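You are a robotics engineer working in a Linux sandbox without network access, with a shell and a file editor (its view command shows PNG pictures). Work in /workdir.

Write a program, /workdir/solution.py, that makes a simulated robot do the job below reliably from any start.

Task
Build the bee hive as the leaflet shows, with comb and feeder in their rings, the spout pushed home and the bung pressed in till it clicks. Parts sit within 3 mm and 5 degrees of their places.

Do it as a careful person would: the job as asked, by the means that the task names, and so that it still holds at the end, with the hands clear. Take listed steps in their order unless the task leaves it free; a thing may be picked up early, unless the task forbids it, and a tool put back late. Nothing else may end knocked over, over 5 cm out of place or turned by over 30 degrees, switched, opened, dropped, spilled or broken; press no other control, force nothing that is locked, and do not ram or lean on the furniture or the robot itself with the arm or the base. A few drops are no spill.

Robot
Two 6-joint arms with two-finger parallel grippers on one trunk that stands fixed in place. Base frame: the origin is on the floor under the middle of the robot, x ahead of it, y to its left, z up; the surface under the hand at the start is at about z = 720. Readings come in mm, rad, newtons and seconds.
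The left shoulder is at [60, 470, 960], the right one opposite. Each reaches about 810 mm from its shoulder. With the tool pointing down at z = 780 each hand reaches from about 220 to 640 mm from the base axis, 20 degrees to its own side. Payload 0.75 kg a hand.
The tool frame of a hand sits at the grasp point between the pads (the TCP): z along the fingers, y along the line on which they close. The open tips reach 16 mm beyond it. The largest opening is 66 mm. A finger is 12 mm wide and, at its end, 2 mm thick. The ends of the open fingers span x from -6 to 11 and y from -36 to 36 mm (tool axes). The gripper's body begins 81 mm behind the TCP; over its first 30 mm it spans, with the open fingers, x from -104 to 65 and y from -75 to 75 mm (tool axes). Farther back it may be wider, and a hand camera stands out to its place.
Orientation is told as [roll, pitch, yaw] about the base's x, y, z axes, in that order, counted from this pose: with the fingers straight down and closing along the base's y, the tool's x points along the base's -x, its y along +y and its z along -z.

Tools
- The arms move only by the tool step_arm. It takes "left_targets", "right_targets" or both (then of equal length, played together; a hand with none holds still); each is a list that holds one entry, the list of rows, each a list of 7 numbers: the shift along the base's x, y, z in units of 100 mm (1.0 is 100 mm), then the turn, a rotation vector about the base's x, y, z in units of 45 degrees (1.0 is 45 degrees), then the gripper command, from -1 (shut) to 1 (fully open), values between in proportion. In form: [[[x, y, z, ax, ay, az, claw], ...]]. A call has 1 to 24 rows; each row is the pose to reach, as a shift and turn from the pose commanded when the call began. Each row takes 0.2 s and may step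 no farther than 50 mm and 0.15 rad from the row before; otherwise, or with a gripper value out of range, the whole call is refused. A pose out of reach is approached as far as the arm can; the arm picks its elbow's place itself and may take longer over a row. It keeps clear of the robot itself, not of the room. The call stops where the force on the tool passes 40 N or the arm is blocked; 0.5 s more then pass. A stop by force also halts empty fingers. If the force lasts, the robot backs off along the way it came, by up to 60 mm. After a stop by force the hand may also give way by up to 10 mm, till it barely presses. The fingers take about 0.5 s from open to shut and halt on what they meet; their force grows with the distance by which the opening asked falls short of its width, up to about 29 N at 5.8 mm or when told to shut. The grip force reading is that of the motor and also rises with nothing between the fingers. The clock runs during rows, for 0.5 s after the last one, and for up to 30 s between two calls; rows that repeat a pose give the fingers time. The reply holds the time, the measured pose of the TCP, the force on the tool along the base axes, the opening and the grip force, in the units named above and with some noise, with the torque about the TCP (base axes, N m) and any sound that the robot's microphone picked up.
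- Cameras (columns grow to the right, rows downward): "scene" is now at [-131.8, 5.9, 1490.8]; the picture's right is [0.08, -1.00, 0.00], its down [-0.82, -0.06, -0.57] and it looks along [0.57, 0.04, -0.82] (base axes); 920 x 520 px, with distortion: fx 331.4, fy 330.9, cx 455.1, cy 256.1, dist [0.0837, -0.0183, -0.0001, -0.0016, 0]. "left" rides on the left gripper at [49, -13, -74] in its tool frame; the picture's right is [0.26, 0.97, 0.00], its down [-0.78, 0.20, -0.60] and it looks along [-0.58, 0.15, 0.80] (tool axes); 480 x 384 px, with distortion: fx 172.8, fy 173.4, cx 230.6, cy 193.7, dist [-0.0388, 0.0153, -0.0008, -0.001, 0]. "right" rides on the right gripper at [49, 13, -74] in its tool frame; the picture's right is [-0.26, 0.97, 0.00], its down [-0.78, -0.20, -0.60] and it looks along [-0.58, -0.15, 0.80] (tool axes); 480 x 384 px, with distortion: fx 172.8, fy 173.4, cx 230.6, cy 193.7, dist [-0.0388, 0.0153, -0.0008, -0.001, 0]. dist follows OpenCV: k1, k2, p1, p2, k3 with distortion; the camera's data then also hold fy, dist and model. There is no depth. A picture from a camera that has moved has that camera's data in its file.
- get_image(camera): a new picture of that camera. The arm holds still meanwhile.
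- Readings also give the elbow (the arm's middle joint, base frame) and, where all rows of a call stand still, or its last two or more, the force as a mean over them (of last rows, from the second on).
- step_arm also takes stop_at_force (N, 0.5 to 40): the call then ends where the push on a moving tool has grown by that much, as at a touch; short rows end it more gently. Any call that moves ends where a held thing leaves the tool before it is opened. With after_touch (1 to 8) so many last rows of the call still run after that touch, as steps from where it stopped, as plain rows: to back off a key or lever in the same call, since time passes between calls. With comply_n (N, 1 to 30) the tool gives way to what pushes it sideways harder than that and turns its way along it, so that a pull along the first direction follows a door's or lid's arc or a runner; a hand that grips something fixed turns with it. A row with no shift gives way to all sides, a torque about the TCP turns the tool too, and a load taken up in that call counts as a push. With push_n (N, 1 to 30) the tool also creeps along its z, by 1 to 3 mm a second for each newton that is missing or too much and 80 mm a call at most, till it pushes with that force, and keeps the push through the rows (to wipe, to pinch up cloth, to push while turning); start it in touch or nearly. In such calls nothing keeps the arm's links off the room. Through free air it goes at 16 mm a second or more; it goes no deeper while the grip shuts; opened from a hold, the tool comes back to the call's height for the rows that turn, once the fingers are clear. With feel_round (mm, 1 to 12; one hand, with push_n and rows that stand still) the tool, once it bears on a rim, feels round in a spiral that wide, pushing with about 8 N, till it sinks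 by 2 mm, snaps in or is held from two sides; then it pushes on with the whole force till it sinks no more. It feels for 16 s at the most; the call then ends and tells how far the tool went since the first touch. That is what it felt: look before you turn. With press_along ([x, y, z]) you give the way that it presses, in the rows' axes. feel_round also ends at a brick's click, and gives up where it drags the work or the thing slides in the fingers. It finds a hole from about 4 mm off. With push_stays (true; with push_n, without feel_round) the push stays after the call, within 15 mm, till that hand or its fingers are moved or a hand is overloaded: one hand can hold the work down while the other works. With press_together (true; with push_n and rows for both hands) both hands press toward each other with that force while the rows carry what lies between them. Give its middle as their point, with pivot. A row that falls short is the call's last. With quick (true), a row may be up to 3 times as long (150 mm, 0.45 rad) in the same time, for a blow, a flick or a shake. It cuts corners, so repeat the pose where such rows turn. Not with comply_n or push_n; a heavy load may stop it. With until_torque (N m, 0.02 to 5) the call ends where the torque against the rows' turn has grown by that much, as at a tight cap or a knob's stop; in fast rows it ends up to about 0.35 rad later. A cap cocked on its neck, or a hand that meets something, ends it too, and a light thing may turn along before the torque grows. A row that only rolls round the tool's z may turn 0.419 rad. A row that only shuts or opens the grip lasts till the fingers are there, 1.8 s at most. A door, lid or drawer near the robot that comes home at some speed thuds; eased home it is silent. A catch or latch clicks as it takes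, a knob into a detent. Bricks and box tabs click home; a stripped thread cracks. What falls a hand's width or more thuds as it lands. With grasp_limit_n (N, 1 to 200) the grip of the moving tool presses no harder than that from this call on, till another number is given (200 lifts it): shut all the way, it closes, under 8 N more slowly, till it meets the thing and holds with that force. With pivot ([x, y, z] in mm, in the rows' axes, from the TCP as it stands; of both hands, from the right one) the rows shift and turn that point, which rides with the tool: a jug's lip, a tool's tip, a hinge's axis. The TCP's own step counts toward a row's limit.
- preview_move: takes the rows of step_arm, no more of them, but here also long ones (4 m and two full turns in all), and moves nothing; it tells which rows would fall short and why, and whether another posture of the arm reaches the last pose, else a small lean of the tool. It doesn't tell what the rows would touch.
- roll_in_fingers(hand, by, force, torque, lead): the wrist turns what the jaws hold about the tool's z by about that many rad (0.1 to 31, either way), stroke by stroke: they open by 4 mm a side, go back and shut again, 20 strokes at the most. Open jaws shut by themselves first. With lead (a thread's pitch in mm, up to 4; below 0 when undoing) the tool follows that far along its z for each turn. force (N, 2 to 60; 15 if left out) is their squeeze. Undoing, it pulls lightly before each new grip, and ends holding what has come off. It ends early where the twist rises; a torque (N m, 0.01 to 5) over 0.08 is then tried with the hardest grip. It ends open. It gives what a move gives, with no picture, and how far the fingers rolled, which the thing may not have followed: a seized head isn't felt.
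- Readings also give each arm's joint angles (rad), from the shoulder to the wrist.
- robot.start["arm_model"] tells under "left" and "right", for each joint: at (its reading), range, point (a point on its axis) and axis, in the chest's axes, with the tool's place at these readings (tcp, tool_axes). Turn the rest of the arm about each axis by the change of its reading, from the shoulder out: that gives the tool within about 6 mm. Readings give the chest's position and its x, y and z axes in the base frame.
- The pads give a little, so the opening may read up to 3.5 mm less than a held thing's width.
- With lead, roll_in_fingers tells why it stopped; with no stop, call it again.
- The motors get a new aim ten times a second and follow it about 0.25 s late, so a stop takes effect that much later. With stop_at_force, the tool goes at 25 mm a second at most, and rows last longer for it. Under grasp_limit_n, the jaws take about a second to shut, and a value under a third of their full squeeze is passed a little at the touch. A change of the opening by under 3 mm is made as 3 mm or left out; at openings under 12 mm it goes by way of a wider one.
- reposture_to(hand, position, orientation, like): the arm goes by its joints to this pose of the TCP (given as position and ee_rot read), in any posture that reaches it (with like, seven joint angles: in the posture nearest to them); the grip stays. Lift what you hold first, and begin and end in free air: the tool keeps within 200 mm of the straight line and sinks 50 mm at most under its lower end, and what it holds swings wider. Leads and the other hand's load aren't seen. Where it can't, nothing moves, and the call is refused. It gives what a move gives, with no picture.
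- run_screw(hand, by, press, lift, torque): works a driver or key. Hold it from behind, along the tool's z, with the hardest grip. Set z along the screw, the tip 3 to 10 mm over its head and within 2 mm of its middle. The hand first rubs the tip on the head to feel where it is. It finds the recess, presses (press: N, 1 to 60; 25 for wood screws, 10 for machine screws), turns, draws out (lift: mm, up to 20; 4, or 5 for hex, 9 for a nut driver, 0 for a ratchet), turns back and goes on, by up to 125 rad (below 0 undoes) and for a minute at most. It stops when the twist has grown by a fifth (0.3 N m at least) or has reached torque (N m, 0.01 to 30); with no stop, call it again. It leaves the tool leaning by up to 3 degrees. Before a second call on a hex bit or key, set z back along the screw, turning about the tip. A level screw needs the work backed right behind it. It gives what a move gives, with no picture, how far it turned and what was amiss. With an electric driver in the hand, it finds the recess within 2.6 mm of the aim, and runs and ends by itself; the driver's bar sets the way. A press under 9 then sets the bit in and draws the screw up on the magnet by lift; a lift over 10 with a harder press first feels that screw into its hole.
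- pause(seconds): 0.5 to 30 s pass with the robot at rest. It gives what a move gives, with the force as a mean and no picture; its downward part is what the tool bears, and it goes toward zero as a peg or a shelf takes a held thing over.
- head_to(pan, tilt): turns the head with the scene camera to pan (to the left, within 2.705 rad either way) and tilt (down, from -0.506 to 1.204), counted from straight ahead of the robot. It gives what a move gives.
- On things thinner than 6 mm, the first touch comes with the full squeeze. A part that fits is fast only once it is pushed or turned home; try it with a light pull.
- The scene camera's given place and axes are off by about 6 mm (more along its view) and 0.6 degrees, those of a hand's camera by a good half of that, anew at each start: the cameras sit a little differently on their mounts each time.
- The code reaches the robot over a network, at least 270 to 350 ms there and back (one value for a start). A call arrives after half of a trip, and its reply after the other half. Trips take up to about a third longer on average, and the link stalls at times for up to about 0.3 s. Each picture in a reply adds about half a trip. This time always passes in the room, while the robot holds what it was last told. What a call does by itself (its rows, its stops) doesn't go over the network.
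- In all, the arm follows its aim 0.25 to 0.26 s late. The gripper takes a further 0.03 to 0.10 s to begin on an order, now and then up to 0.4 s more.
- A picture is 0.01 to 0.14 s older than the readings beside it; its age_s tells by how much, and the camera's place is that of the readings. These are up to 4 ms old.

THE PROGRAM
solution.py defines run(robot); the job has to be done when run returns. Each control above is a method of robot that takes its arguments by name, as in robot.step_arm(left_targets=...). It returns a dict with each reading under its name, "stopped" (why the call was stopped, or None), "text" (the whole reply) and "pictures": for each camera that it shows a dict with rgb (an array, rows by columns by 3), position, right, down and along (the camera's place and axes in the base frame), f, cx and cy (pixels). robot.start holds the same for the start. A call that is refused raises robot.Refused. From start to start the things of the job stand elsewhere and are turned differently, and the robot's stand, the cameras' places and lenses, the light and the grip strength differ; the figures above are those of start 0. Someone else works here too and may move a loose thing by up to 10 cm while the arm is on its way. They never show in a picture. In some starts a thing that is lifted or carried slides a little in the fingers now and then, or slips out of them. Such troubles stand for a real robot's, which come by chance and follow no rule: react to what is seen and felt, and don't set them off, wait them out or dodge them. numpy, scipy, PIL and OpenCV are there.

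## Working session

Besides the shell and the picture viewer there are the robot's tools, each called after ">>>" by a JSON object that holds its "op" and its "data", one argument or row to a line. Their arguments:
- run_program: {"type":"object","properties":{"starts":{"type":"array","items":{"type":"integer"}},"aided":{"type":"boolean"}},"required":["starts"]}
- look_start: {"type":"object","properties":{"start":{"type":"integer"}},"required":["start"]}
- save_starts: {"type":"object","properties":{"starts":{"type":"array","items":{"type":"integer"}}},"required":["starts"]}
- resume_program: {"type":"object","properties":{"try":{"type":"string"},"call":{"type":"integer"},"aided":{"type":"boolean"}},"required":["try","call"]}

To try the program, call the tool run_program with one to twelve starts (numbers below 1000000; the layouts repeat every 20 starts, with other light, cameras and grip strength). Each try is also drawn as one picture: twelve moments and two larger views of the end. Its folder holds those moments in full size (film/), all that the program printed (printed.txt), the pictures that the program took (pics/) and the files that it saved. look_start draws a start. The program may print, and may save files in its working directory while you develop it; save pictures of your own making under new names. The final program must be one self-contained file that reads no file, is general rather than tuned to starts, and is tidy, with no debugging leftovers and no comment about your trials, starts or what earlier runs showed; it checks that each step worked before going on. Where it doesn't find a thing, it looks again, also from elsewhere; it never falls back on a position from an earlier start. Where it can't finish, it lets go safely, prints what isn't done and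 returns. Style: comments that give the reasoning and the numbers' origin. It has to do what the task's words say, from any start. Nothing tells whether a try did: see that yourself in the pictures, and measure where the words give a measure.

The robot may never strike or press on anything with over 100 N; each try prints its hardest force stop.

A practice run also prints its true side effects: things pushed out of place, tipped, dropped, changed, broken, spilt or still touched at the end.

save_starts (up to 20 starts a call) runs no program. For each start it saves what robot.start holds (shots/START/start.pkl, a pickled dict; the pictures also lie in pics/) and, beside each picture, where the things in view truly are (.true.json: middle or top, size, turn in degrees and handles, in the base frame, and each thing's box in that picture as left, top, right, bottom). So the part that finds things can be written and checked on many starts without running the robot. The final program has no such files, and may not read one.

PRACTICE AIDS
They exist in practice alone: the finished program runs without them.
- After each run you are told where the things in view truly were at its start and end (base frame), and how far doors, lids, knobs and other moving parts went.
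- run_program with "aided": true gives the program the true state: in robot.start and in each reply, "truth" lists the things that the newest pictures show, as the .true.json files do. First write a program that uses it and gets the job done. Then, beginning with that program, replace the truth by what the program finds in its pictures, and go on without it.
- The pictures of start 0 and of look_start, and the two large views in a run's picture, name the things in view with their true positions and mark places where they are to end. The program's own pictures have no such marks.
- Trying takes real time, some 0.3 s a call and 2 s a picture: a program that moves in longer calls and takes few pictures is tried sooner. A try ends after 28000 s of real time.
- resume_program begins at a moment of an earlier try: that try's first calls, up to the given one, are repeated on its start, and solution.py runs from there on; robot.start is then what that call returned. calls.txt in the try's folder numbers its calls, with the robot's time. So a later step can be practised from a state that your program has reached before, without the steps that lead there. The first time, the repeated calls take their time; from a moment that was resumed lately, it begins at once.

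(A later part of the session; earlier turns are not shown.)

```bash
cd /workdir; ls; wc -l src/*.py; diff -r src_027 src | head -400
```

```text
dev
pics
runs
shots
solution.py
src
src_022
src_024
src_025
src_026
src_027
start0
   171 src/a_geom.py
   254 src/b_shapes.py
   196 src/c_vision.py
    91 src/d_arm.py
   349 src/e_world.py
   353 src/f_rig.py
   966 src/g_job.py
  2380 total
diff -r src_027/e_world.py src/e_world.py
158c158
<         """The height of the table or board under a part at T, None if it may hang over an edge."""
---
>         """The height of the table or board under a part at T; None if that is not sure."""
162c162,164
<         for board in set(BOARDS) & set(self.local):
---
>         for board in BOARDS:
>             if board not in self.local:
>                 return None
diff -r src_027/g_job.py src/g_job.py
56c56
<     # The pads' heights keep the tips off the rings and the lid, or off the ground when it is upturned.
---
>     # The pads' heights keep the tips off the rings and the lid, and leave the spout's shank free.
58,61c58,59
<     ways = [grasp((0, 0, upturned), azimuth, lean) for azimuth in AROUND for lean in (-140, -130, 130, 140)]
<     if name == 'spout':     # from behind by its rear half, leaving the shank free
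<         return ways + [grasp((1, 0, z), azimuth, sign * lean)
<                        for azimuth, sign in ((0, 1), (180, -1)) for lean in range(40, 81, 10)]
---
>     ways = [grasp((0, 0, z), azimuth, lean) for azimuth in AROUND for lean in LEANS]
>     ways += [grasp((0, 0, upturned), azimuth, lean) @ shift(0, 0, -2.5) for azimuth in AROUND for lean in (-135, 135)]
63,65c61,62
<     ways += [shift(0, 0, SHAPES[name].centre[2] if azimuth % 180 else z) @ turn(Y, 90) @ grasp(0 * Z, azimuth, lean)
<              for azimuth in (0, 90, 180, 270) for lean in LEANS[1:-1]]
<     return ways + [grasp((0, 0, z), azimuth, lean) for azimuth in AROUND for lean in LEANS]
---
>     return ways + [shift(1, 0, SHAPES[name].centre[2] if azimuth % 180 else z) @ turn(Y, 90)
>                    @ grasp(0 * Z, azimuth, lean) for azimuth in (0, 90, 180, 270) for lean in range(-50, 51, 5)]
76,77c73,74
<     """Whether the tool leans by 53 degrees at most, with its pads side by side."""
<     return T[2, 2] < -0.6 and abs(T[2, 1]) < 0.5
---
>     """Whether the tool leans by 65 degrees at most, with its pads side by side."""
>     return T[2, 2] < -0.42 and abs(T[2, 1]) < 0.5
154c151,152
<         for name in new:
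---
>         for name in sorted(new, key=lambda name: name not in BOARDS):
>             world.stand(name)       # only now is it known on what
308c306,307
<             cost = max(map(strain, take)) + 1.5 * (1 + (here @ G)[2, 2]) + abs(G[2, 1])
---
>             # Best is a steep hand that comes from behind the part and holds it by its sides.
>             cost = max(map(strain, take)) + 1.5 * (1 + (here @ G)[2, 2]) + (G[2, 2] > -0.1) + abs(G[2, 1])
423c422
<     def relocate(self, name, places):
---
>     def relocate(self, name, places, suits=lambda T: True):
425,427c424,427
<         places = ([goal for T in poses for goal in alike(name, T)] for poses in places if poses)
<         plans = filter(None, (self.plan(name, grasps(name), goals, 25 * Z) for goals in places))
<         plan = min(itertools.islice(plans, 5), key=first, default=None)
---
>         ways = grasps(name)
>         places = ([goal for T in poses if suits(T) for goal in alike(name, T)] for poses in places)
>         plans = filter(None, (self.plan(name, ways, goals, 25 * Z) for goals in places if goals))
>         plan = self.plan(name, ways) and min(itertools.islice(plans, 5), key=first, default=None)
446c446
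<         down where one does. Failing that it is stood up, or first laid on its side.
---
>         down where one does. Failing that it is laid where it can be stood up.
450,451c450,454
<         def handy(places):
<             return ([T for T in poses if self.plan(name, ways, goals, before, here=T)] for poses in places)
---
>         def handy(T):
>             return self.plan(name, ways, goals, before, here=T)
> 
>         def can_stand_up(T):
>             return self.plan(name, ways, alike(name, T @ inv(shape.rests[1]) @ shape.rests[0]), 25 * Z, here=T)
458,462c461,466
<             turned = [world.pose(name) @ turn(Z, angle) for angle in (90, 180, 270)]
<             stopovers = [] if shape.round or world.aloft(name) else [handy([turned])]
<             for rest in range(len(shape.rests))[:2]:
<                 stopovers += [handy(self.free_places(name, rest=rest)), self.free_places(name, rest=rest)]
<             if not self.plan(name, ways) or not any(self.relocate(name, places) for places in stopovers):
---
>             stopovers = [(self.free_places(name), handy)]
>             if shape.round:
>                 stopovers.append((self.free_places(name, rest=1), can_stand_up))
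>             elif not world.aloft(name):
>                 stopovers.insert(0, ([[world.pose(name) @ turn(Z, angle) for angle in (90, 180, 270)]], handy))
>             if not any(self.relocate(name, *stopover) for stopover in stopovers):
```

```bash
cd /workdir/dev; cat mock.sh; cat mk.py; cat wrap.py
```

```text
export OMP_NUM_THREADS=1 OPENBLAS_NUM_THREADS=1; python3 mock.py 0 1 2 3 4 5 6 7 8 9 > o1 2>&1 & sleep 1; python3 mock.py 10 11 12 13 14 15 16 17 18 19 > o2 2>&1; wait; cat o1 o2
"""mk.py [last step] [run first-step] [exp.py]: builds solution.py with the dev wrapper"""
import sys,glob,pickle,base64,zlib
src=''.join(open(f).read() for f in sorted(glob.glob('/workdir/src/[a-z]_*.py')))
exp=open('/workdir/dev/'+sys.argv.pop()).read() if sys.argv[-1].endswith('.py') and len(sys.argv)>1 else ''
last=int(sys.argv[1]) if len(sys.argv)>1 else 99; first=0; state=''; call=0
if len(sys.argv)>2:
    first=int(sys.argv[3]); d=glob.glob(f'/workdir/runs/{sys.argv[2]}*')[0]
    e=[e for e in pickle.load(open(d+'/log.pkl','rb')) if e['kind']=='state' and e['step']==first][0]
    state=base64.b64encode(zlib.compress(e['state'])).decode(); call=e['n']; print('resume',d.split('/')[-1],'call',call)
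open('/workdir/solution.py','w').write(src+exp+f'\nLAST={last}; FIRST={first}; CALL0={call}; STATE={state!r}\n'+open('/workdir/dev/wrap.py').read())


# ======== development wrapper
import sys, pickle, time, traceback, base64, zlib
np.set_printoptions(precision=2, suppress=True, linewidth=200)
LOG = []; NOTE = []; CALLS = [CALL0]
def note(*a):
    NOTE.append('[%d] ' % CALLS[0] + ' '.join(('%.2f' % x) if isinstance(x, float) else str(x) for x in a))
class Tap:
    def __init__(s, r): s.r = r; s.start = r.start; s.Refused = r.Refused
    def __getattr__(s, k):
        f = getattr(s.r, k)
        def g(**kw):
            rep = f(**kw); CALLS[0] += 1
            LOG.append(dict(kind='call', n=CALLS[0], f=k, kw=kw, rep={a: b for a, b in rep.items() if a != 'pictures'}))
            if k == 'get_image': LOG[-1]['pic'] = {a: b for a, b in rep['pictures'][kw['camera']].items() if a != 'rgb'}
            for l in rep['text'].split('\n'):
                if any(w in l.lower() for w in ('sound', 'click', 'thud', 'heard', 'microph')): note('SOUND', l[:200])
            if rep.get('stopped'): note('STOPPED', rep['stopped'])
            return rep
        return g
def _spy(cls, name, after):
    f = getattr(cls, name)
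    def g(self, *a, **k):
        r = f(self, *a, **k); after(self, r, *a, **k); return r
    setattr(cls, name, g)
_last = {}
_spy(Sight, 'fit', lambda s, r, *a: r[3] >= _last.get('met', 0) and _last.update(met=r[3], T=r[0], share=s.edges(r[0])[1], score=s.match(r[0], 0)[0]))
_upd = World.update
def upd(self, measure, R, gate=np.inf):
    r, H = measure(); _last['chi'] = float(r @ np.linalg.solve(H @ self.P @ H.T + R, r)); _last['r'] = r
    return _upd(self, measure, R, gate)
World.update = upd
_trk = World.track
def trk(self, pic, name, *a):
    _last.clear(); LOG.append(dict(kind='track', n=CALLS[0], name=name, cam=pic.camera, world=pickle.dumps(self.__dict__)))
    ok = _trk(self, pic, name, *a); r = _last.get('r', np.zeros(6)); LOG[-1].update(ok=ok, T=_last.get('T'))
    note('  track', pic.camera, name, 'ok' if ok else 'FAIL', 'met %.2f sc %.2f sh %.2f chi %.0f' % (_last['met'], _last['score'], _last['share'], _last.get('chi', -1)), 'r', np.round(r[:3], 1), np.round(r[3:] / DEG, 1))
    return ok
World.track = trk
_spy(World, 'search', lambda s, r, pic, name, *a, **k: note('  search', pic.camera, name, [(round(float(x), 2), F[:3, 3].round().tolist(), round(F[2, 2])) for x, F in r[:2]]))
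_spy(Rig, 'settle', lambda s, r, side, T, *a, **k: note('  settle', side, r, (s.world.pose(side)[:3, 3] - T[:3, 3]).round(1)))
_spy(Rig, 'grip', lambda s, r, side, *a, **k: note('grip', side, a, s.world.opening[side], s.reply[side + '_gripper_force']))
_spy(Rig, 'press', lambda s, r, side, T, f, *a, **k: note('  press', side, f, (s.world.pose(side) - T)[:3, 3].round(1), s.reply.get(side + '_mean force')))
_spy(Job, 'plan', lambda s, r, name, *a, **k: r and 'here' not in k and note('plan', name, r.side, float(r.cost), 'G', r.grasp[:3, 3].round(), 'z', r.grasp[:3, 2], 'goal', r.goal[:3, 3].round()))
_spy(Job, 'plan_drag', lambda s, r, *a: note('drag', r[0], 'z', r[1][:3, 2], 'to', r[2][-1][:3, 3].round(), heading(r[2][0][:3, 0]), heading(r[2][-1][:3, 0])))
_spy(Job, 'to_go', lambda s, r, name: (NOTE[-1].endswith(str(r.round(1))) or note('  to_go', name, r.round(1))))
_miss = miss
def miss(name, T, goal):
    r = _miss(name, T, goal); note('  miss', name, r[0].round(1), float(r[1])); return r
_drv = Rig.drive
def drv(self, side, path, *a, **k):
    e = dict(kind='drive', n=CALLS[0], side=side, q0=self.world.q[side].copy(), aim0=self.aim[side].copy(), trim=self.trim[side].copy(), path=path - self.world.error(side), held=self.held(side), free=(a[0] if a else k.get('free', True)))
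    try: return _drv(self, side, path, *a, **k)
    finally: e.update(q1=self.world.q[side].copy(), aim1=self.aim[side].copy()); LOG.append(e)
Rig.drive = drv
_cmd = Rig.command
def cmd(self, side, commands, *a, **k):
    e = dict(kind='cmd', n=CALLS[0], side=side, q0=self.world.q[side].copy(), aim=self.aim[side].copy(), trim=self.trim[side].copy(), commands=np.array(commands), held=self.held(side))
    try: return _cmd(self, side, commands, *a, **k)
    finally: e['q1'] = self.world.q[side].copy(); LOG.append(e)
Rig.command = cmd
_sb = Setback.__init__
def sb(self, *a): note('SETBACK', *a); Exception.__init__(self, *a)
Setback.__init__ = sb
def _guard(f):
    def g(*a, **k):
        try: return f(*a, **k)
        except Setback: raise
        except Exception: note('CRASH', traceback.format_exc()[-1200:]); raise
    return g
for _n in ('free_hands', 'overview', 'survey', 'clear_site', 'lay_floor', 'place'): setattr(Job, _n, functools.wraps(getattr(Job, _n))(_guard(getattr(Job, _n))))
_steps = Job.steps
def steps(self):
    out = []
    for i, (nm, f) in enumerate(_steps(self)):
        def g(f=f, i=i):
            if i > LAST: raise KeyboardInterrupt
            LOG.append(dict(kind='state', n=CALLS[0], step=i, state=pickle.dumps({k: (v.__dict__ if k == 'world' else v) for k, v in self.__dict__.items() if k not in ('robot', 'reply')})))
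            note('=== step', i, getattr(f, '__name__', None) or f.args, 't=%.0f cpu=%.0f' % (self.reply['t'], time.process_time())); return f()
        if i >= FIRST: out.append((nm, g))
    return out
Job.steps = steps
if STATE:
    def init(self, robot):
        d = pickle.loads(zlib.decompress(base64.b64decode(STATE))); w = World(); w.__dict__ = d.pop('world'); self.__dict__.update(d); self.world = w; self.robot = robot; self.reply = robot.start
    Job.__init__ = init; Job.begin = lambda s: None
    _ov = Job.overview
    Job.overview = lambda s: _ov(s) if CALLS[0] > CALL0 else None
_run = run
def run(robot):
    t0 = time.time()
    try: _run(Tap(robot))
    except KeyboardInterrupt: pass
    except Exception: note(traceback.format_exc()[-1500:] if not isinstance(sys.exc_info()[1], Setback) else 'END ' + str(sys.exc_info()[1]))
    open('notes.txt', 'w').write('\n'.join(NOTE) + '\n'); pickle.dump(LOG, open('log.pkl', 'wb'))
    print('real %.0f s, cpu %.0f s, calls %d' % (time.time() - t0, time.process_time(), CALLS[0]), '|', NOTE[-1][-300:])
```

```bash
cd /workdir; cat src/g_job.py | sed -n 1,500p
```

```text
# ---------------------------------------------------------------- the job

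# On what and where each part belongs, in the leaflet's order. The frames are 60,
# 45, 40 and 40 high, and a honey frame's bottom is 5 thick. Every part goes in
# along its own -z.
SEATS = {
    'comb': ('floor', shift(0, 0, FLOOR_H)),
    'blue frame': ('floor', shift(0, 0, FLOOR_H)),
    'spout': ('blue frame', shift(0, SPOUT_SHANK - HALF, HOLE_Z) @ turn(X, 90) @ turn(Z, 90)),
    'green frame': ('blue frame', shift(0, 0, 60)),
    'first yellow frame': ('green frame', shift(0, 0, 45)),
    'second yellow frame': ('first yellow frame', shift(0, 0, 40)),
    'feeder': ('second yellow frame', shift(0, 0, 5)),
    'lid': ('second yellow frame', shift(0, 0, 40)),
    'bung': ('lid', shift(0, 0, LID_H - BUNG_SHANK)),
}
# How far before its seat a part first meets the ring, the pegs or the hole.
GUIDE = dict.fromkeys(SEATS, PEG_H) | {'comb': 5, 'feeder': 4, 'spout': SPOUT_SHANK, 'bung': BUNG_SHANK}
# From how far before its seat it is brought straight in, clear of the comb and the walls.
BEFORE = {name: GUIDE[name] + 19 for name in SEATS} | {'blue frame': 45, 'feeder': 55}
LEANS = range(-50, 51, 10)
AROUND = range(0, 360, 20)
ATTEMPTS = 6
Plan = collections.namedtuple('Plan', 'cost side grasp goal')
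FOUND = 0.2     # the least search score that is worth a closer look


def grasp(point, azimuth, lean):
    """The tool's pose with its pads at this point.

    It leans about the line on which the fingers close, so the pads stay upright.
    """
    return shift(*point) @ turn(Z, azimuth) @ turn(Y, lean) @ DOWN @ inv(PAD)


def tiptoe(point, azimuth, lean):
    """Like grasp(), with the fingertips' lowest spot at the point."""
    corner = FINGER[-1, 1] * np.clip(lean / 20, -1, 1)
    return shift(0, 0, FINGER[-1, 1] * abs(np.sin(lean * DEG)) - corner * np.sin(lean * DEG)) @ \
        grasp(point, azimuth, lean) @ shift(corner, 0, -8)


def grasps(name):
    """The ways to hold a part, in its own frame."""
    if name == 'lid':       # by a batten, the tips 2.5 mm over the plate
        return [grasp((0, y, LID_H + 10.5), azimuth, lean)
                for y in (-49.3, 49.3) for azimuth in (0, 180) for lean in LEANS]
    if name == 'floor':     # across its ring, only to drag it
        return [tiptoe((0, 0, FLOOR_H), azimuth, lean) for azimuth in AROUND for lean in LEANS[1:-1]]
    if not SHAPES[name].round:
        # By a wall; a peg fits between the pads. Leaning far, the hand moves off the next wall.
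        z = SHAPES[name].edges[:, 2].max() - PEG_H - 17
        return [turn(Z, wall) @ shift(0, -PEG_X, z) @ turn(Z, azimuth)
                @ grasp((-0.5 * (lean - np.clip(lean, -30, 30)), 0, 0), 0, lean)
                for wall in (0, 90, 180, 270) for azimuth in (0, 180) for lean in LEANS]
    # The pads' heights keep the tips off the rings and the lid, and leave the spout's shank free.
    z, upturned = {'comb': (17.5, 12), 'feeder': (19, 12), 'bung': (21.5, 15), 'spout': (37, 27)}[name]
    ways = [grasp((0, 0, z), azimuth, lean) for azimuth in AROUND for lean in LEANS]
    ways += [grasp((0, 0, upturned), azimuth, lean) @ shift(0, 0, -2.5) for azimuth in AROUND for lean in (-135, 135)]
    # Lying, it has its x up. Then it can also be held end to end, where room is short.
    return ways + [shift(1, 0, SHAPES[name].centre[2] if azimuth % 180 else z) @ turn(Y, 90)
                   @ grasp(0 * Z, azimuth, lean) for azimuth in (0, 90, 180, 270) for lean in range(-50, 51, 5)]


def width_of(name, G):
    """What the pads span in a grasp."""
    if abs(G[2, 1]) > 0.7:
        return 2 * SHAPES[name].centre[2]
    return {'lid': 18, 'floor': 62, 'comb': 48, 'feeder': 33, 'bung': 27.6, 'spout': 22}.get(name, HALF - INNER)


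def from_above(T):
    """Whether the tool leans by 65 degrees at most, with its pads side by side."""
    return T[2, 2] < -0.42 and abs(T[2, 1]) < 0.5


def alike(name, T):
    """The poses in which a part is as well placed as in T."""
    if name in ('blue frame', 'floor'):
        return [T]
    return [T @ turn(Z, angle) for angle in (AROUND if SHAPES[name].round else (0, 180))]


def nearest(name, T, goal):
    """The goal turned about its axis as near to the pose T as serves equally well."""
    if SHAPES[name].round:
        return goal @ turn(Z, heading((inv(goal) @ T)[:3, 0]))
    return max(alike(name, goal), key=lambda G: G[:3, 0] @ T[:3, 0])


def miss(name, T, goal):
    """The offset along the goal's axes and the degrees by which a part misses it."""
    D = inv(nearest(name, T, goal)) @ T
    return (inv(goal) @ T)[:3, 3], norm(rotvec(D[:3, :3])) / DEG


class Job(Rig):

    def __init__(self, robot):
        super().__init__(robot)
        self.built = []
        self.inspected = set()      # loose parts seen from near by since they last moved
        self.source = {}            # where each part was last picked up; only these may have toppled
        self.fallen = set()         # those that may have, and were not made sure of since
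        self.chocks = None          # the spout's pose in its chocks
        self.views = 0

    # -- finding the parts

    def loose(self):
        return [name for name in self.world.parts() if name not in BOARDS and not self.world.parent[name]]

    def lay_out(self, name, T, camera=None):
        """Starts a loose part anew at T. If a camera showed it there, it shares that camera's error."""
        world = self.world
        world.put(name, camera, inv(world.pose(camera)) @ T, spread(5, 4))
        ray = np.r_[unit(inv(world.local[name])[:3, 3]), 0 * Z]
        world.attach(name, None, np.outer(ray, ray) * 50 ** 2 * bool(camera and not world.aloft(name)))
        world.slip(name, 6)
        world.stand(name)
        self.inspected.discard(name)

    def mistrust(self, name):
        """Allows that a part has been knocked about. If it is round, it may have toppled."""
        self.world.loosen(name, spread(5, 3))
        if SHAPES[name].round and name in self.source:
            self.fallen.add(name)

    def overview(self):
        """Parks the arms and brings the layout up to date from the scene camera."""
        world = self.world
        for side in SIDES:
            self.park(side)
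        picture = self.picture('scene')
        if 'scene camera' not in world.local:
            world.put('scene camera', None, picture.told, spread(6, 0.6))
        new = []
        for name in SHAPES:
            if world.parent.get(name) or (name == 'floor' and self.built) or name in self.fallen:
                continue
            score = 0
            if name in world.local:
                sight, T = world.sight(picture, name), world.relative('scene camera', name)[0]
                score = sight.match(T, 2)[0]
                if score > 2 * FOUND or sight.edges(T)[1] < 0.6 or name in BOARDS or world.aloft(name):
                    continue
            found = world.search(picture, name)
            if found and found[0][0] > max(FOUND, 1.5 * score):
                self.lay_out(name, found[0][1], 'scene camera')
                new.append(name)
        for name in sorted(new, key=lambda name: name not in BOARDS):
            world.stand(name)       # only now is it known on what
            world.track(picture, name)

    def look_for(self, picture, name, circles=()):
        """Searches a picture for a loose part and keeps the find that fits best; tells whether one did."""
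        world, before, handled = self.world, self.world.__dict__, name in self.source
        poses = [T for score, T in world.search(picture, name, circles, handled)[:4] if score > FOUND]
        if handled and name in ('spout', 'bung') and SEATS[name][0] in self.built:
            seat = world.pose(SEATS[name][0]) @ SEATS[name][1]
            poses.append(seat @ shift(0, 0, GUIDE[name] / 2))
            if name == 'bung':      # it may also lean in its hole, with its head on the lid
                poses += [seat @ shift(0, 0, 22) @ turn(Z, angle) @ turn(X, 30) @ shift(0, 0, -14)
                          for angle in AROUND[::2]]
        finds = [(0.75 * FOUND, before)]
        for T in poses:
            world.__dict__ = copy.deepcopy(before)
            self.lay_out(name, T, f'{picture.camera} camera')
            if world.track(picture, name, True):
                finds.append((world.score(picture, name), world.__dict__))
        world.__dict__ = max(finds, key=first)[1]
        return world.__dict__ is not before

    def spot(self, picture, name, untwin=False):
        """Finds a loose part in a hand's picture, also if it has been moved."""
        world = self.world
        if name != 'floor' and world.aloft(name):
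            self.see_hive(picture, (1, 5))
        return ((name not in self.fallen and world.track(picture, name, untwin))
                or self.look_for(picture, name, [(world.pose(name)[:3, 3], 130)]))

    def inspect(self, name, side):
        """Looks at a part from near by; tells whether it is there.

        The blue frame is seen from its front or back. A fallen part may rest in any
        way, which a chance pattern can mimic, so two views have to agree on it.
        """
        world, shape, fallen, best = self.world, SHAPES[name], name in self.fallen, 0
        for count in range(4):
            T = world.pose(name)
            centre, azimuths, elevations = apply(T, shape.centre), range(0, 360, 30), (60, 75, 45)
            if name == 'blue frame':
                azimuths = [heading(T[:3, 0]) + a + b for a in (-90, 90) for b in (-35, 0, 35)]
                elevations = (50, 40)
            # Rolling the wrist from view to view sets its errors apart from the camera's.
            self.views += 1
            roll, twirl = (0, 1.3, -1.3)[self.views % 3], (0.5, -0.5)[self.views % 2]
            last = heading(world.pose(f'{side} camera')[:3, 3] - centre)

            def cost(q, azimuth):
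                return (0.4 * abs(q[5] - roll) + 0.5 * abs(q[3] - twirl)
                        + 2 * (fallen and abs(wrap(azimuth - last)) < 50))

            q = self.viewpoint(side, centre, np.array([130, 165, 210]) + shape.radius, azimuths, elevations,
                               cost, room=25 + 3 * np.sqrt(world.doubt(None, side)[:3, :3].trace() / 3))
            if q is None:
                return False
            self.travel(side, q, FULL_OPENING)
            picture = self.picture(side)
            if not self.spot(picture, name, untwin=True):
                return False
            D = inv(T) @ world.pose(name)
            change = norm(apply(D, shape.centre) - shape.centre)
            agreed, best = change < 40, max(best, world.score(picture, name))
            if fallen:
                agreed = count and change < 8 and D[2, 2] > 0.94 and best > 1.25 * FOUND
            if agreed and (name != 'blue frame' or abs(D[0, 0]) > 0.8):
                self.inspected.add(name)
                self.fallen.discard(name)
                return True
        return False

    def nearer_side(self, name):
        middle = np.mean(self.world.area(), 0)[1]
        return 'left' if self.world.pose(name)[1, 3] > middle else 'right'

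    def inspect_anyhow(self, name):
        side = self.nearer_side(name)
        for side in (side, other_side(side)):
            self.park(other_side(side))
            if self.inspect(name, side):
                return True
        return False

    def wide_views(self):
        """Pictures of the whole table: from the head, then from each hand at two places."""
        for side in SIDES:
            self.park(side)
        yield self.picture('scene')
        low, high = self.world.area()
        for side, share in zip(np.repeat(SIDES, 2), (0.85, 0.6, 0.15, 0.4)):
            self.park(other_side(side))
            target = np.r_[low + (0.5, share) * (high - low), TABLE_Z]
            q = self.viewpoint(side, target, (330, 400), AROUND, (75, 60), lambda *_: 0)
            if q is not None:
                self.travel(side, q, FULL_OPENING)
                yield self.picture(side)

    def make_sure_of(self, name):
        """Sees a part from near by. If it isn't where it seemed, searches the table for it."""
        world = self.world
        if name in self.inspected or (name in world.local and self.inspect_anyhow(name)):
            return
        world.forget(name)
        self.mistrust(name)
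        for picture in self.wide_views():
            if self.look_for(picture, name) and self.inspect_anyhow(name):
                return
            world.forget(name)
        raise Setback(f'the {name} is nowhere to be seen')

    def survey(self):
        """Finds all parts. Seeing each from near by also calibrates the arms."""
        if not all(board in self.world.local for board in BOARDS):
            raise Setback('the two boards are not to be seen')
        for side in SIDES:
            for name in self.loose():
                if name == 'floor' or (self.nearer_side(name) == side and name not in self.inspected):
                    self.inspect(name, side)
            self.park(side)
        for name in ('floor', *SEATS):
            self.make_sure_of(name)
        self.chocks = self.world.pose('spout')

    def see_hive(self, picture, slides=(0,)):
        """Fits the hive's top parts that show well; tells whether any did."""
        world = self.world
        names = [name for name in ['floor'] + self.built if not SHAPES[name].round][::-1][:3]
        shown = [name for name in names if len(world.sight(picture, name).edges(
            world.relative(f'{picture.camera} camera', name)[0])[0]) > 20]
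        return world.follow(picture, shown, 'floor', slides)

    def find_hive(self, side):
        """Measures the hive anew with a hand that has a clear view. A touch may have shoved it."""
        if not self.see_hive(self.picture(side), (1, 5, 15, 30)):
            raise Setback('the hive is not where it was')

    def see(self, side, name):
        """Fits the hive and a part on it or on its way there; tells whether the part showed."""
        picture = self.picture(side)
        self.see_hive(picture)
        return self.world.follow(picture, [name], name, (0, 4, 8))

    # -- taking hold

    def plan(self, name, ways, goals=(), before=0 * Z, ignore=(), here=None, sides=SIDES, width=None):
        """The hand and grasp that serve best where the part is, at one of the goals and before it, or None.

        The fingers need room to open 20 mm beyond the width, or 12 at the goal. A width of 0 keeps them shut.
        """
        here, options = self.world.pose(name) if here is None else here, []
        for side, (index, G) in itertools.product(sides, enumerate(ways)):
            if not from_above(here @ G):
                continue
            take = [inverse(side, here @ G @ shift(0, 0, -back)) for back in (0, 25, 55)]
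            # Best is a steep hand that comes from behind the part and holds it by its sides.
            cost = max(map(strain, take)) + 1.5 * (1 + (here @ G)[2, 2]) + (G[2, 2] > -0.1) + abs(G[2, 1])
            for goal in goals or [here]:
                if cost < np.inf and from_above(goal @ G):
                    give = [inverse(side, T @ G) for T in (goal, shift(*before) @ goal)]
                    total = cost + max(map(strain, give)) + self.distaste(side, [take[0], give[0]])
                    options.append((total, side, index, take, give, goal))
        obstacles = {side: self.obstacles(side, [name, *ignore, *sides]) for side in sides}
        itself, good, room_here = Solids([(here, SHAPES[name].solids)]), [], {}
        for cost, side, index, take, give, goal in sorted(options, key=first):
            if cost == np.inf or (good and cost > min(good, key=first).cost):
                break
            span = width_of(name, ways[index]) if width is None else width
            opening = min(span + 20, FULL_OPENING) if span else 0
            if (side, index) not in room_here:
                room_here[side, index] = min(self.clearance(side, take, obstacles[side], opening),
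                                             self.clearance(side, take[:1], itself, opening) + 4)
            room = room_here[side, index]
            if room > 2.5:
                room = min(room, self.clearance(side, give, obstacles[side], min(span + 12, opening)))
            if room > 2.5:
                good.append(Plan(cost + 0.1 * max(0, 9 - room), side, ways[index], goal))
        return min(good, key=first, default=None)

    def access(self, name, ways, **options):
        """The hand and grasp for working on a part where it is."""
        plan = self.plan(name, ways, **options)
        if not plan:
            raise Setback(f'no way to get at the {name}')
        return plan.side, plan.grasp

    def reach(self, side, name, G, opening, near=24, tolerance=1.5):
        """Brings the hand to so near before the grasp G, looking at the part last thing."""
        world = self.world
        self.park(other_side(side))
        self.travel(side, inverse(side, world.pose(name) @ G @ shift(0, 0, -55)), opening)
        planned, seen = world.pose(name) @ G, True
        if world.parent[name]:
            self.find_hive(side)
        else:
            world.slip(name, 1)
            seen = self.spot(self.picture(side), name)
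        T = world.pose(name) @ G
        if not seen or distance_apart(T, planned) > 25:
            raise Setback(f'the {name} is not where it was')
        self.slide(side, T @ shift(0, 0, -near))
        self.settle(side, T @ shift(0, 0, -near), world.pose(side)[:3, 3], (tolerance, tolerance, 2.5))
        return T

    def shut(self, side, name, width, force=200):
        self.source[name] = self.world.pose(name)
        self.grip(side, 0, force)
        if not width - 5 < self.world.opening[side] < width + 3:
            self.mistrust(name)
            raise Setback(f'the fingers missed the {name}')

    def pick(self, side, name, G):
        world, width = self.world, width_of(name, G)
        T = self.reach(side, name, G, min(width + 20, FULL_OPENING))
        self.slide(side, T, 8)
        self.settle(side, T, world.pose(side)[:3, 3], (1.2, 1.2, 1.5))
        self.shut(side, name, width)
        world.pinch(name, side, G)
        self.lift(side, 25)

    def let_go(self, side, name, parent, rise=35):
        self.grip(side, min(self.world.opening[side] + 13.5, FULL_OPENING))
        self.world.attach(name, parent, spread(2, 2))
        self.lift(side, rise)

    def tool_for(self, name, goal):
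        """The tool's pose that puts the held part at the goal."""
        T = self.world.pose(name)
        if T[:3, 0] @ goal[:3, 0] > 0.97:       # a round part needn't be turned the last bit
            goal = nearest(name, T, goal)
        return goal @ inv(self.world.local[name])

    def set_down(self, side, name, goal):
        world = self.world
        self.travel(side, inverse(side, shift(0, 0, 25) @ self.tool_for(name, goal)))
        world.follow(self.picture(side), [name], name, (2, 4, 8))
        T = self.tool_for(name, goal)
        self.slide(side, shift(0, 0, 8) @ T)
        self.slide(side, shift(0, 0, -1.5) @ T, 4, free=False)
        self.let_go(side, name, None)
        world.loosen(name, spread(2, 2))
        world.stand(name)
        self.inspected.discard(name)

    def free_places(self, name, keep_off=(), rest=0):
        """Places on level ground away from the other parts and these points, first those near the site.

        Each is a list of the poses in which the part can rest there.
        """
        world, shape, site = self.world, SHAPES[name], self.site()[:3, 3]
        rest, groups = shape.rests[rest], world.groups((name, *BOARDS, *SIDES))
        keep_off = [*keep_off, world.pose('floor')[:3, 3]]
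        groups += [(world.pose(board), SHAPES[board].solids[1:]) for board in BOARDS]
        groups += [(shift(*point), [post(0, 0, 115, 0, 40)]) for point in keep_off]
        groups.append((self.chocks, [post(0, 0, 35, 0, 110)]))      # room to grasp the spout from behind
        others, size = Solids(groups), norm(apply(rest, shape.skin)[:, :2]).max()
        low, high = world.area()
        spots = []
        for point in grid(*map(np.arange, low + (45 + size, 130), high - (110, 130), (15, 15)), [0]):
            room = others.distance(point[None] + (TABLE_Z + 24) * Z, 200)[0] - size
            heights = {world.ground(name, shift(*point + 12 * np.array([x, y, 0])) @ rest)
                       for x in (-1, 1) for y in (-1, 1) if room > 8}
            if len(heights) == 1 and None not in heights:
                point[2] = heights.pop()
                spots.append((norm(point - site) - 4 * min(room, 55), shift(*point)))
        chosen = []
        for _, F in sorted(spots, key=first):
            if len(chosen) < 14 and all(norm(F[:3, 3] - other[:3, 3]) > 60 for other in chosen):
                chosen.append(F)
                yield [F @ turn(Z, angle) @ rest for angle in (AROUND[::2] if lying(rest) or not shape.round else [0])]

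    def relocate(self, name, places, suits=lambda T: True):
        """Moves a part to the handiest of the first few places in reach; tells whether there was one."""
        ways = grasps(name)
        places = ([goal for T in poses if suits(T) for goal in alike(name, T)] for poses in places)
        plans = filter(None, (self.plan(name, ways, goals, 25 * Z) for goals in places if goals))
        plan = self.plan(name, ways) and min(itertools.islice(plans, 5), key=first, default=None)
        if plan:
            self.pick(plan.side, name, plan.grasp)
            self.set_down(plan.side, name, plan.goal)
        return bool(plan)

    def make_room(self, name, ways, width=None):
        """Sets a part's nearest neighbours aside while they leave no way to grasp it."""
        world, here = self.world, self.world.pose(name)[:3, 3]
        others = set(self.loose()) - {name, 'floor', 'spout'}
        for other in sorted(others, key=lambda other: norm(world.pose(other)[:3, 3] - here))[:2]:
            if not self.plan(name, ways, width=width) and self.plan(name, ways, ignore=others, width=width):
                self.make_sure_of(other)
                self.relocate(other, self.free_places(other, [here]))

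    def make_handy(self, name, goals, before):
        """Plans a part's way to one of the goals.

        While no grasp serves both ends, the part is turned where it stands, or set
        down where one does. Failing that it is laid where it can be stood up.
        """
        world, shape, ways = self.world, SHAPES[name], grasps(name)

        def handy(T):
            return self.plan(name, ways, goals, before, here=T)

        def can_stand_up(T):
            return self.plan(name, ways, alike(name, T @ inv(shape.rests[1]) @ shape.rests[0]), 25 * Z, here=T)

        for _ in range(4):
            self.make_room(name, ways)
            plan = self.plan(name, ways, goals, before)
            if plan:
                return plan
            stopovers = [(self.free_places(name), handy)]
            if shape.round:
                stopovers.append((self.free_places(name, rest=1), can_stand_up))
            elif not world.aloft(name):
                stopovers.insert(0, ([[world.pose(name) @ turn(Z, angle) for angle in (90, 180, 270)]], handy))
            if not any(self.relocate(name, *stopover) for stopover in stopovers):
                break
            self.make_sure_of(name)
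        raise Setback(f'no way to bring the {name} to its place')

    # -- the floor

    def site(self):
        """Where the floor is to lie: between the boards, near the table's front edge.

        There both arms reach the top of the hive. The entrance faces the left
        shoulder, so that this arm pushes the spout straight away from itself.
        """
        centre = np.mean([self.world.pose(board)[:3, 3] for board in BOARDS], 0) - 80 * X
        return shift(*centre[:2], TABLE_Z) @ turn(Z, heading(SHOULDER['left'] - centre) + 90)

    def clear_site(self):
        """Sets the small parts aside that lie in the floor's way or next to the site."""
        site = self.site()
        way = np.linspace(apply(self.world.pose('floor'), SHAPES['floor'].centre), site[:3, 3], 8)
        keep_off = np.vstack([way, apply(site, -45 * Y)])
        for name in ('feeder', 'bung', 'comb'):
            if norm(keep_off - self.world.pose(name)[:3, 3]).min() < 112 + SHAPES[name].radius:
                self.make_sure_of(name)
                if not self.relocate(name, self.free_places(name, keep_off)):
                    raise Setback(f'no better place for the {name}')

    def plan_drag(self, goal):
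        """The hand, grasp and course that bring the floor nearest to the goal."""
        world, shape = self.world, SHAPES['floor']
        here, middle = world.pose('floor'), shift(*shape.centre)
        A, B = here @ middle, goal @ middle
        way, angle = B[:3, 3] - A[:3, 3], wrap(heading(B[:3, 0]) - heading(A[:3, 0]))
        solids = Solids(world.groups(('floor', *SIDES)))
        skin = np.vstack([box_edges(solid, 12)[:, :3] for solid in shape.solids[-2:]])
```

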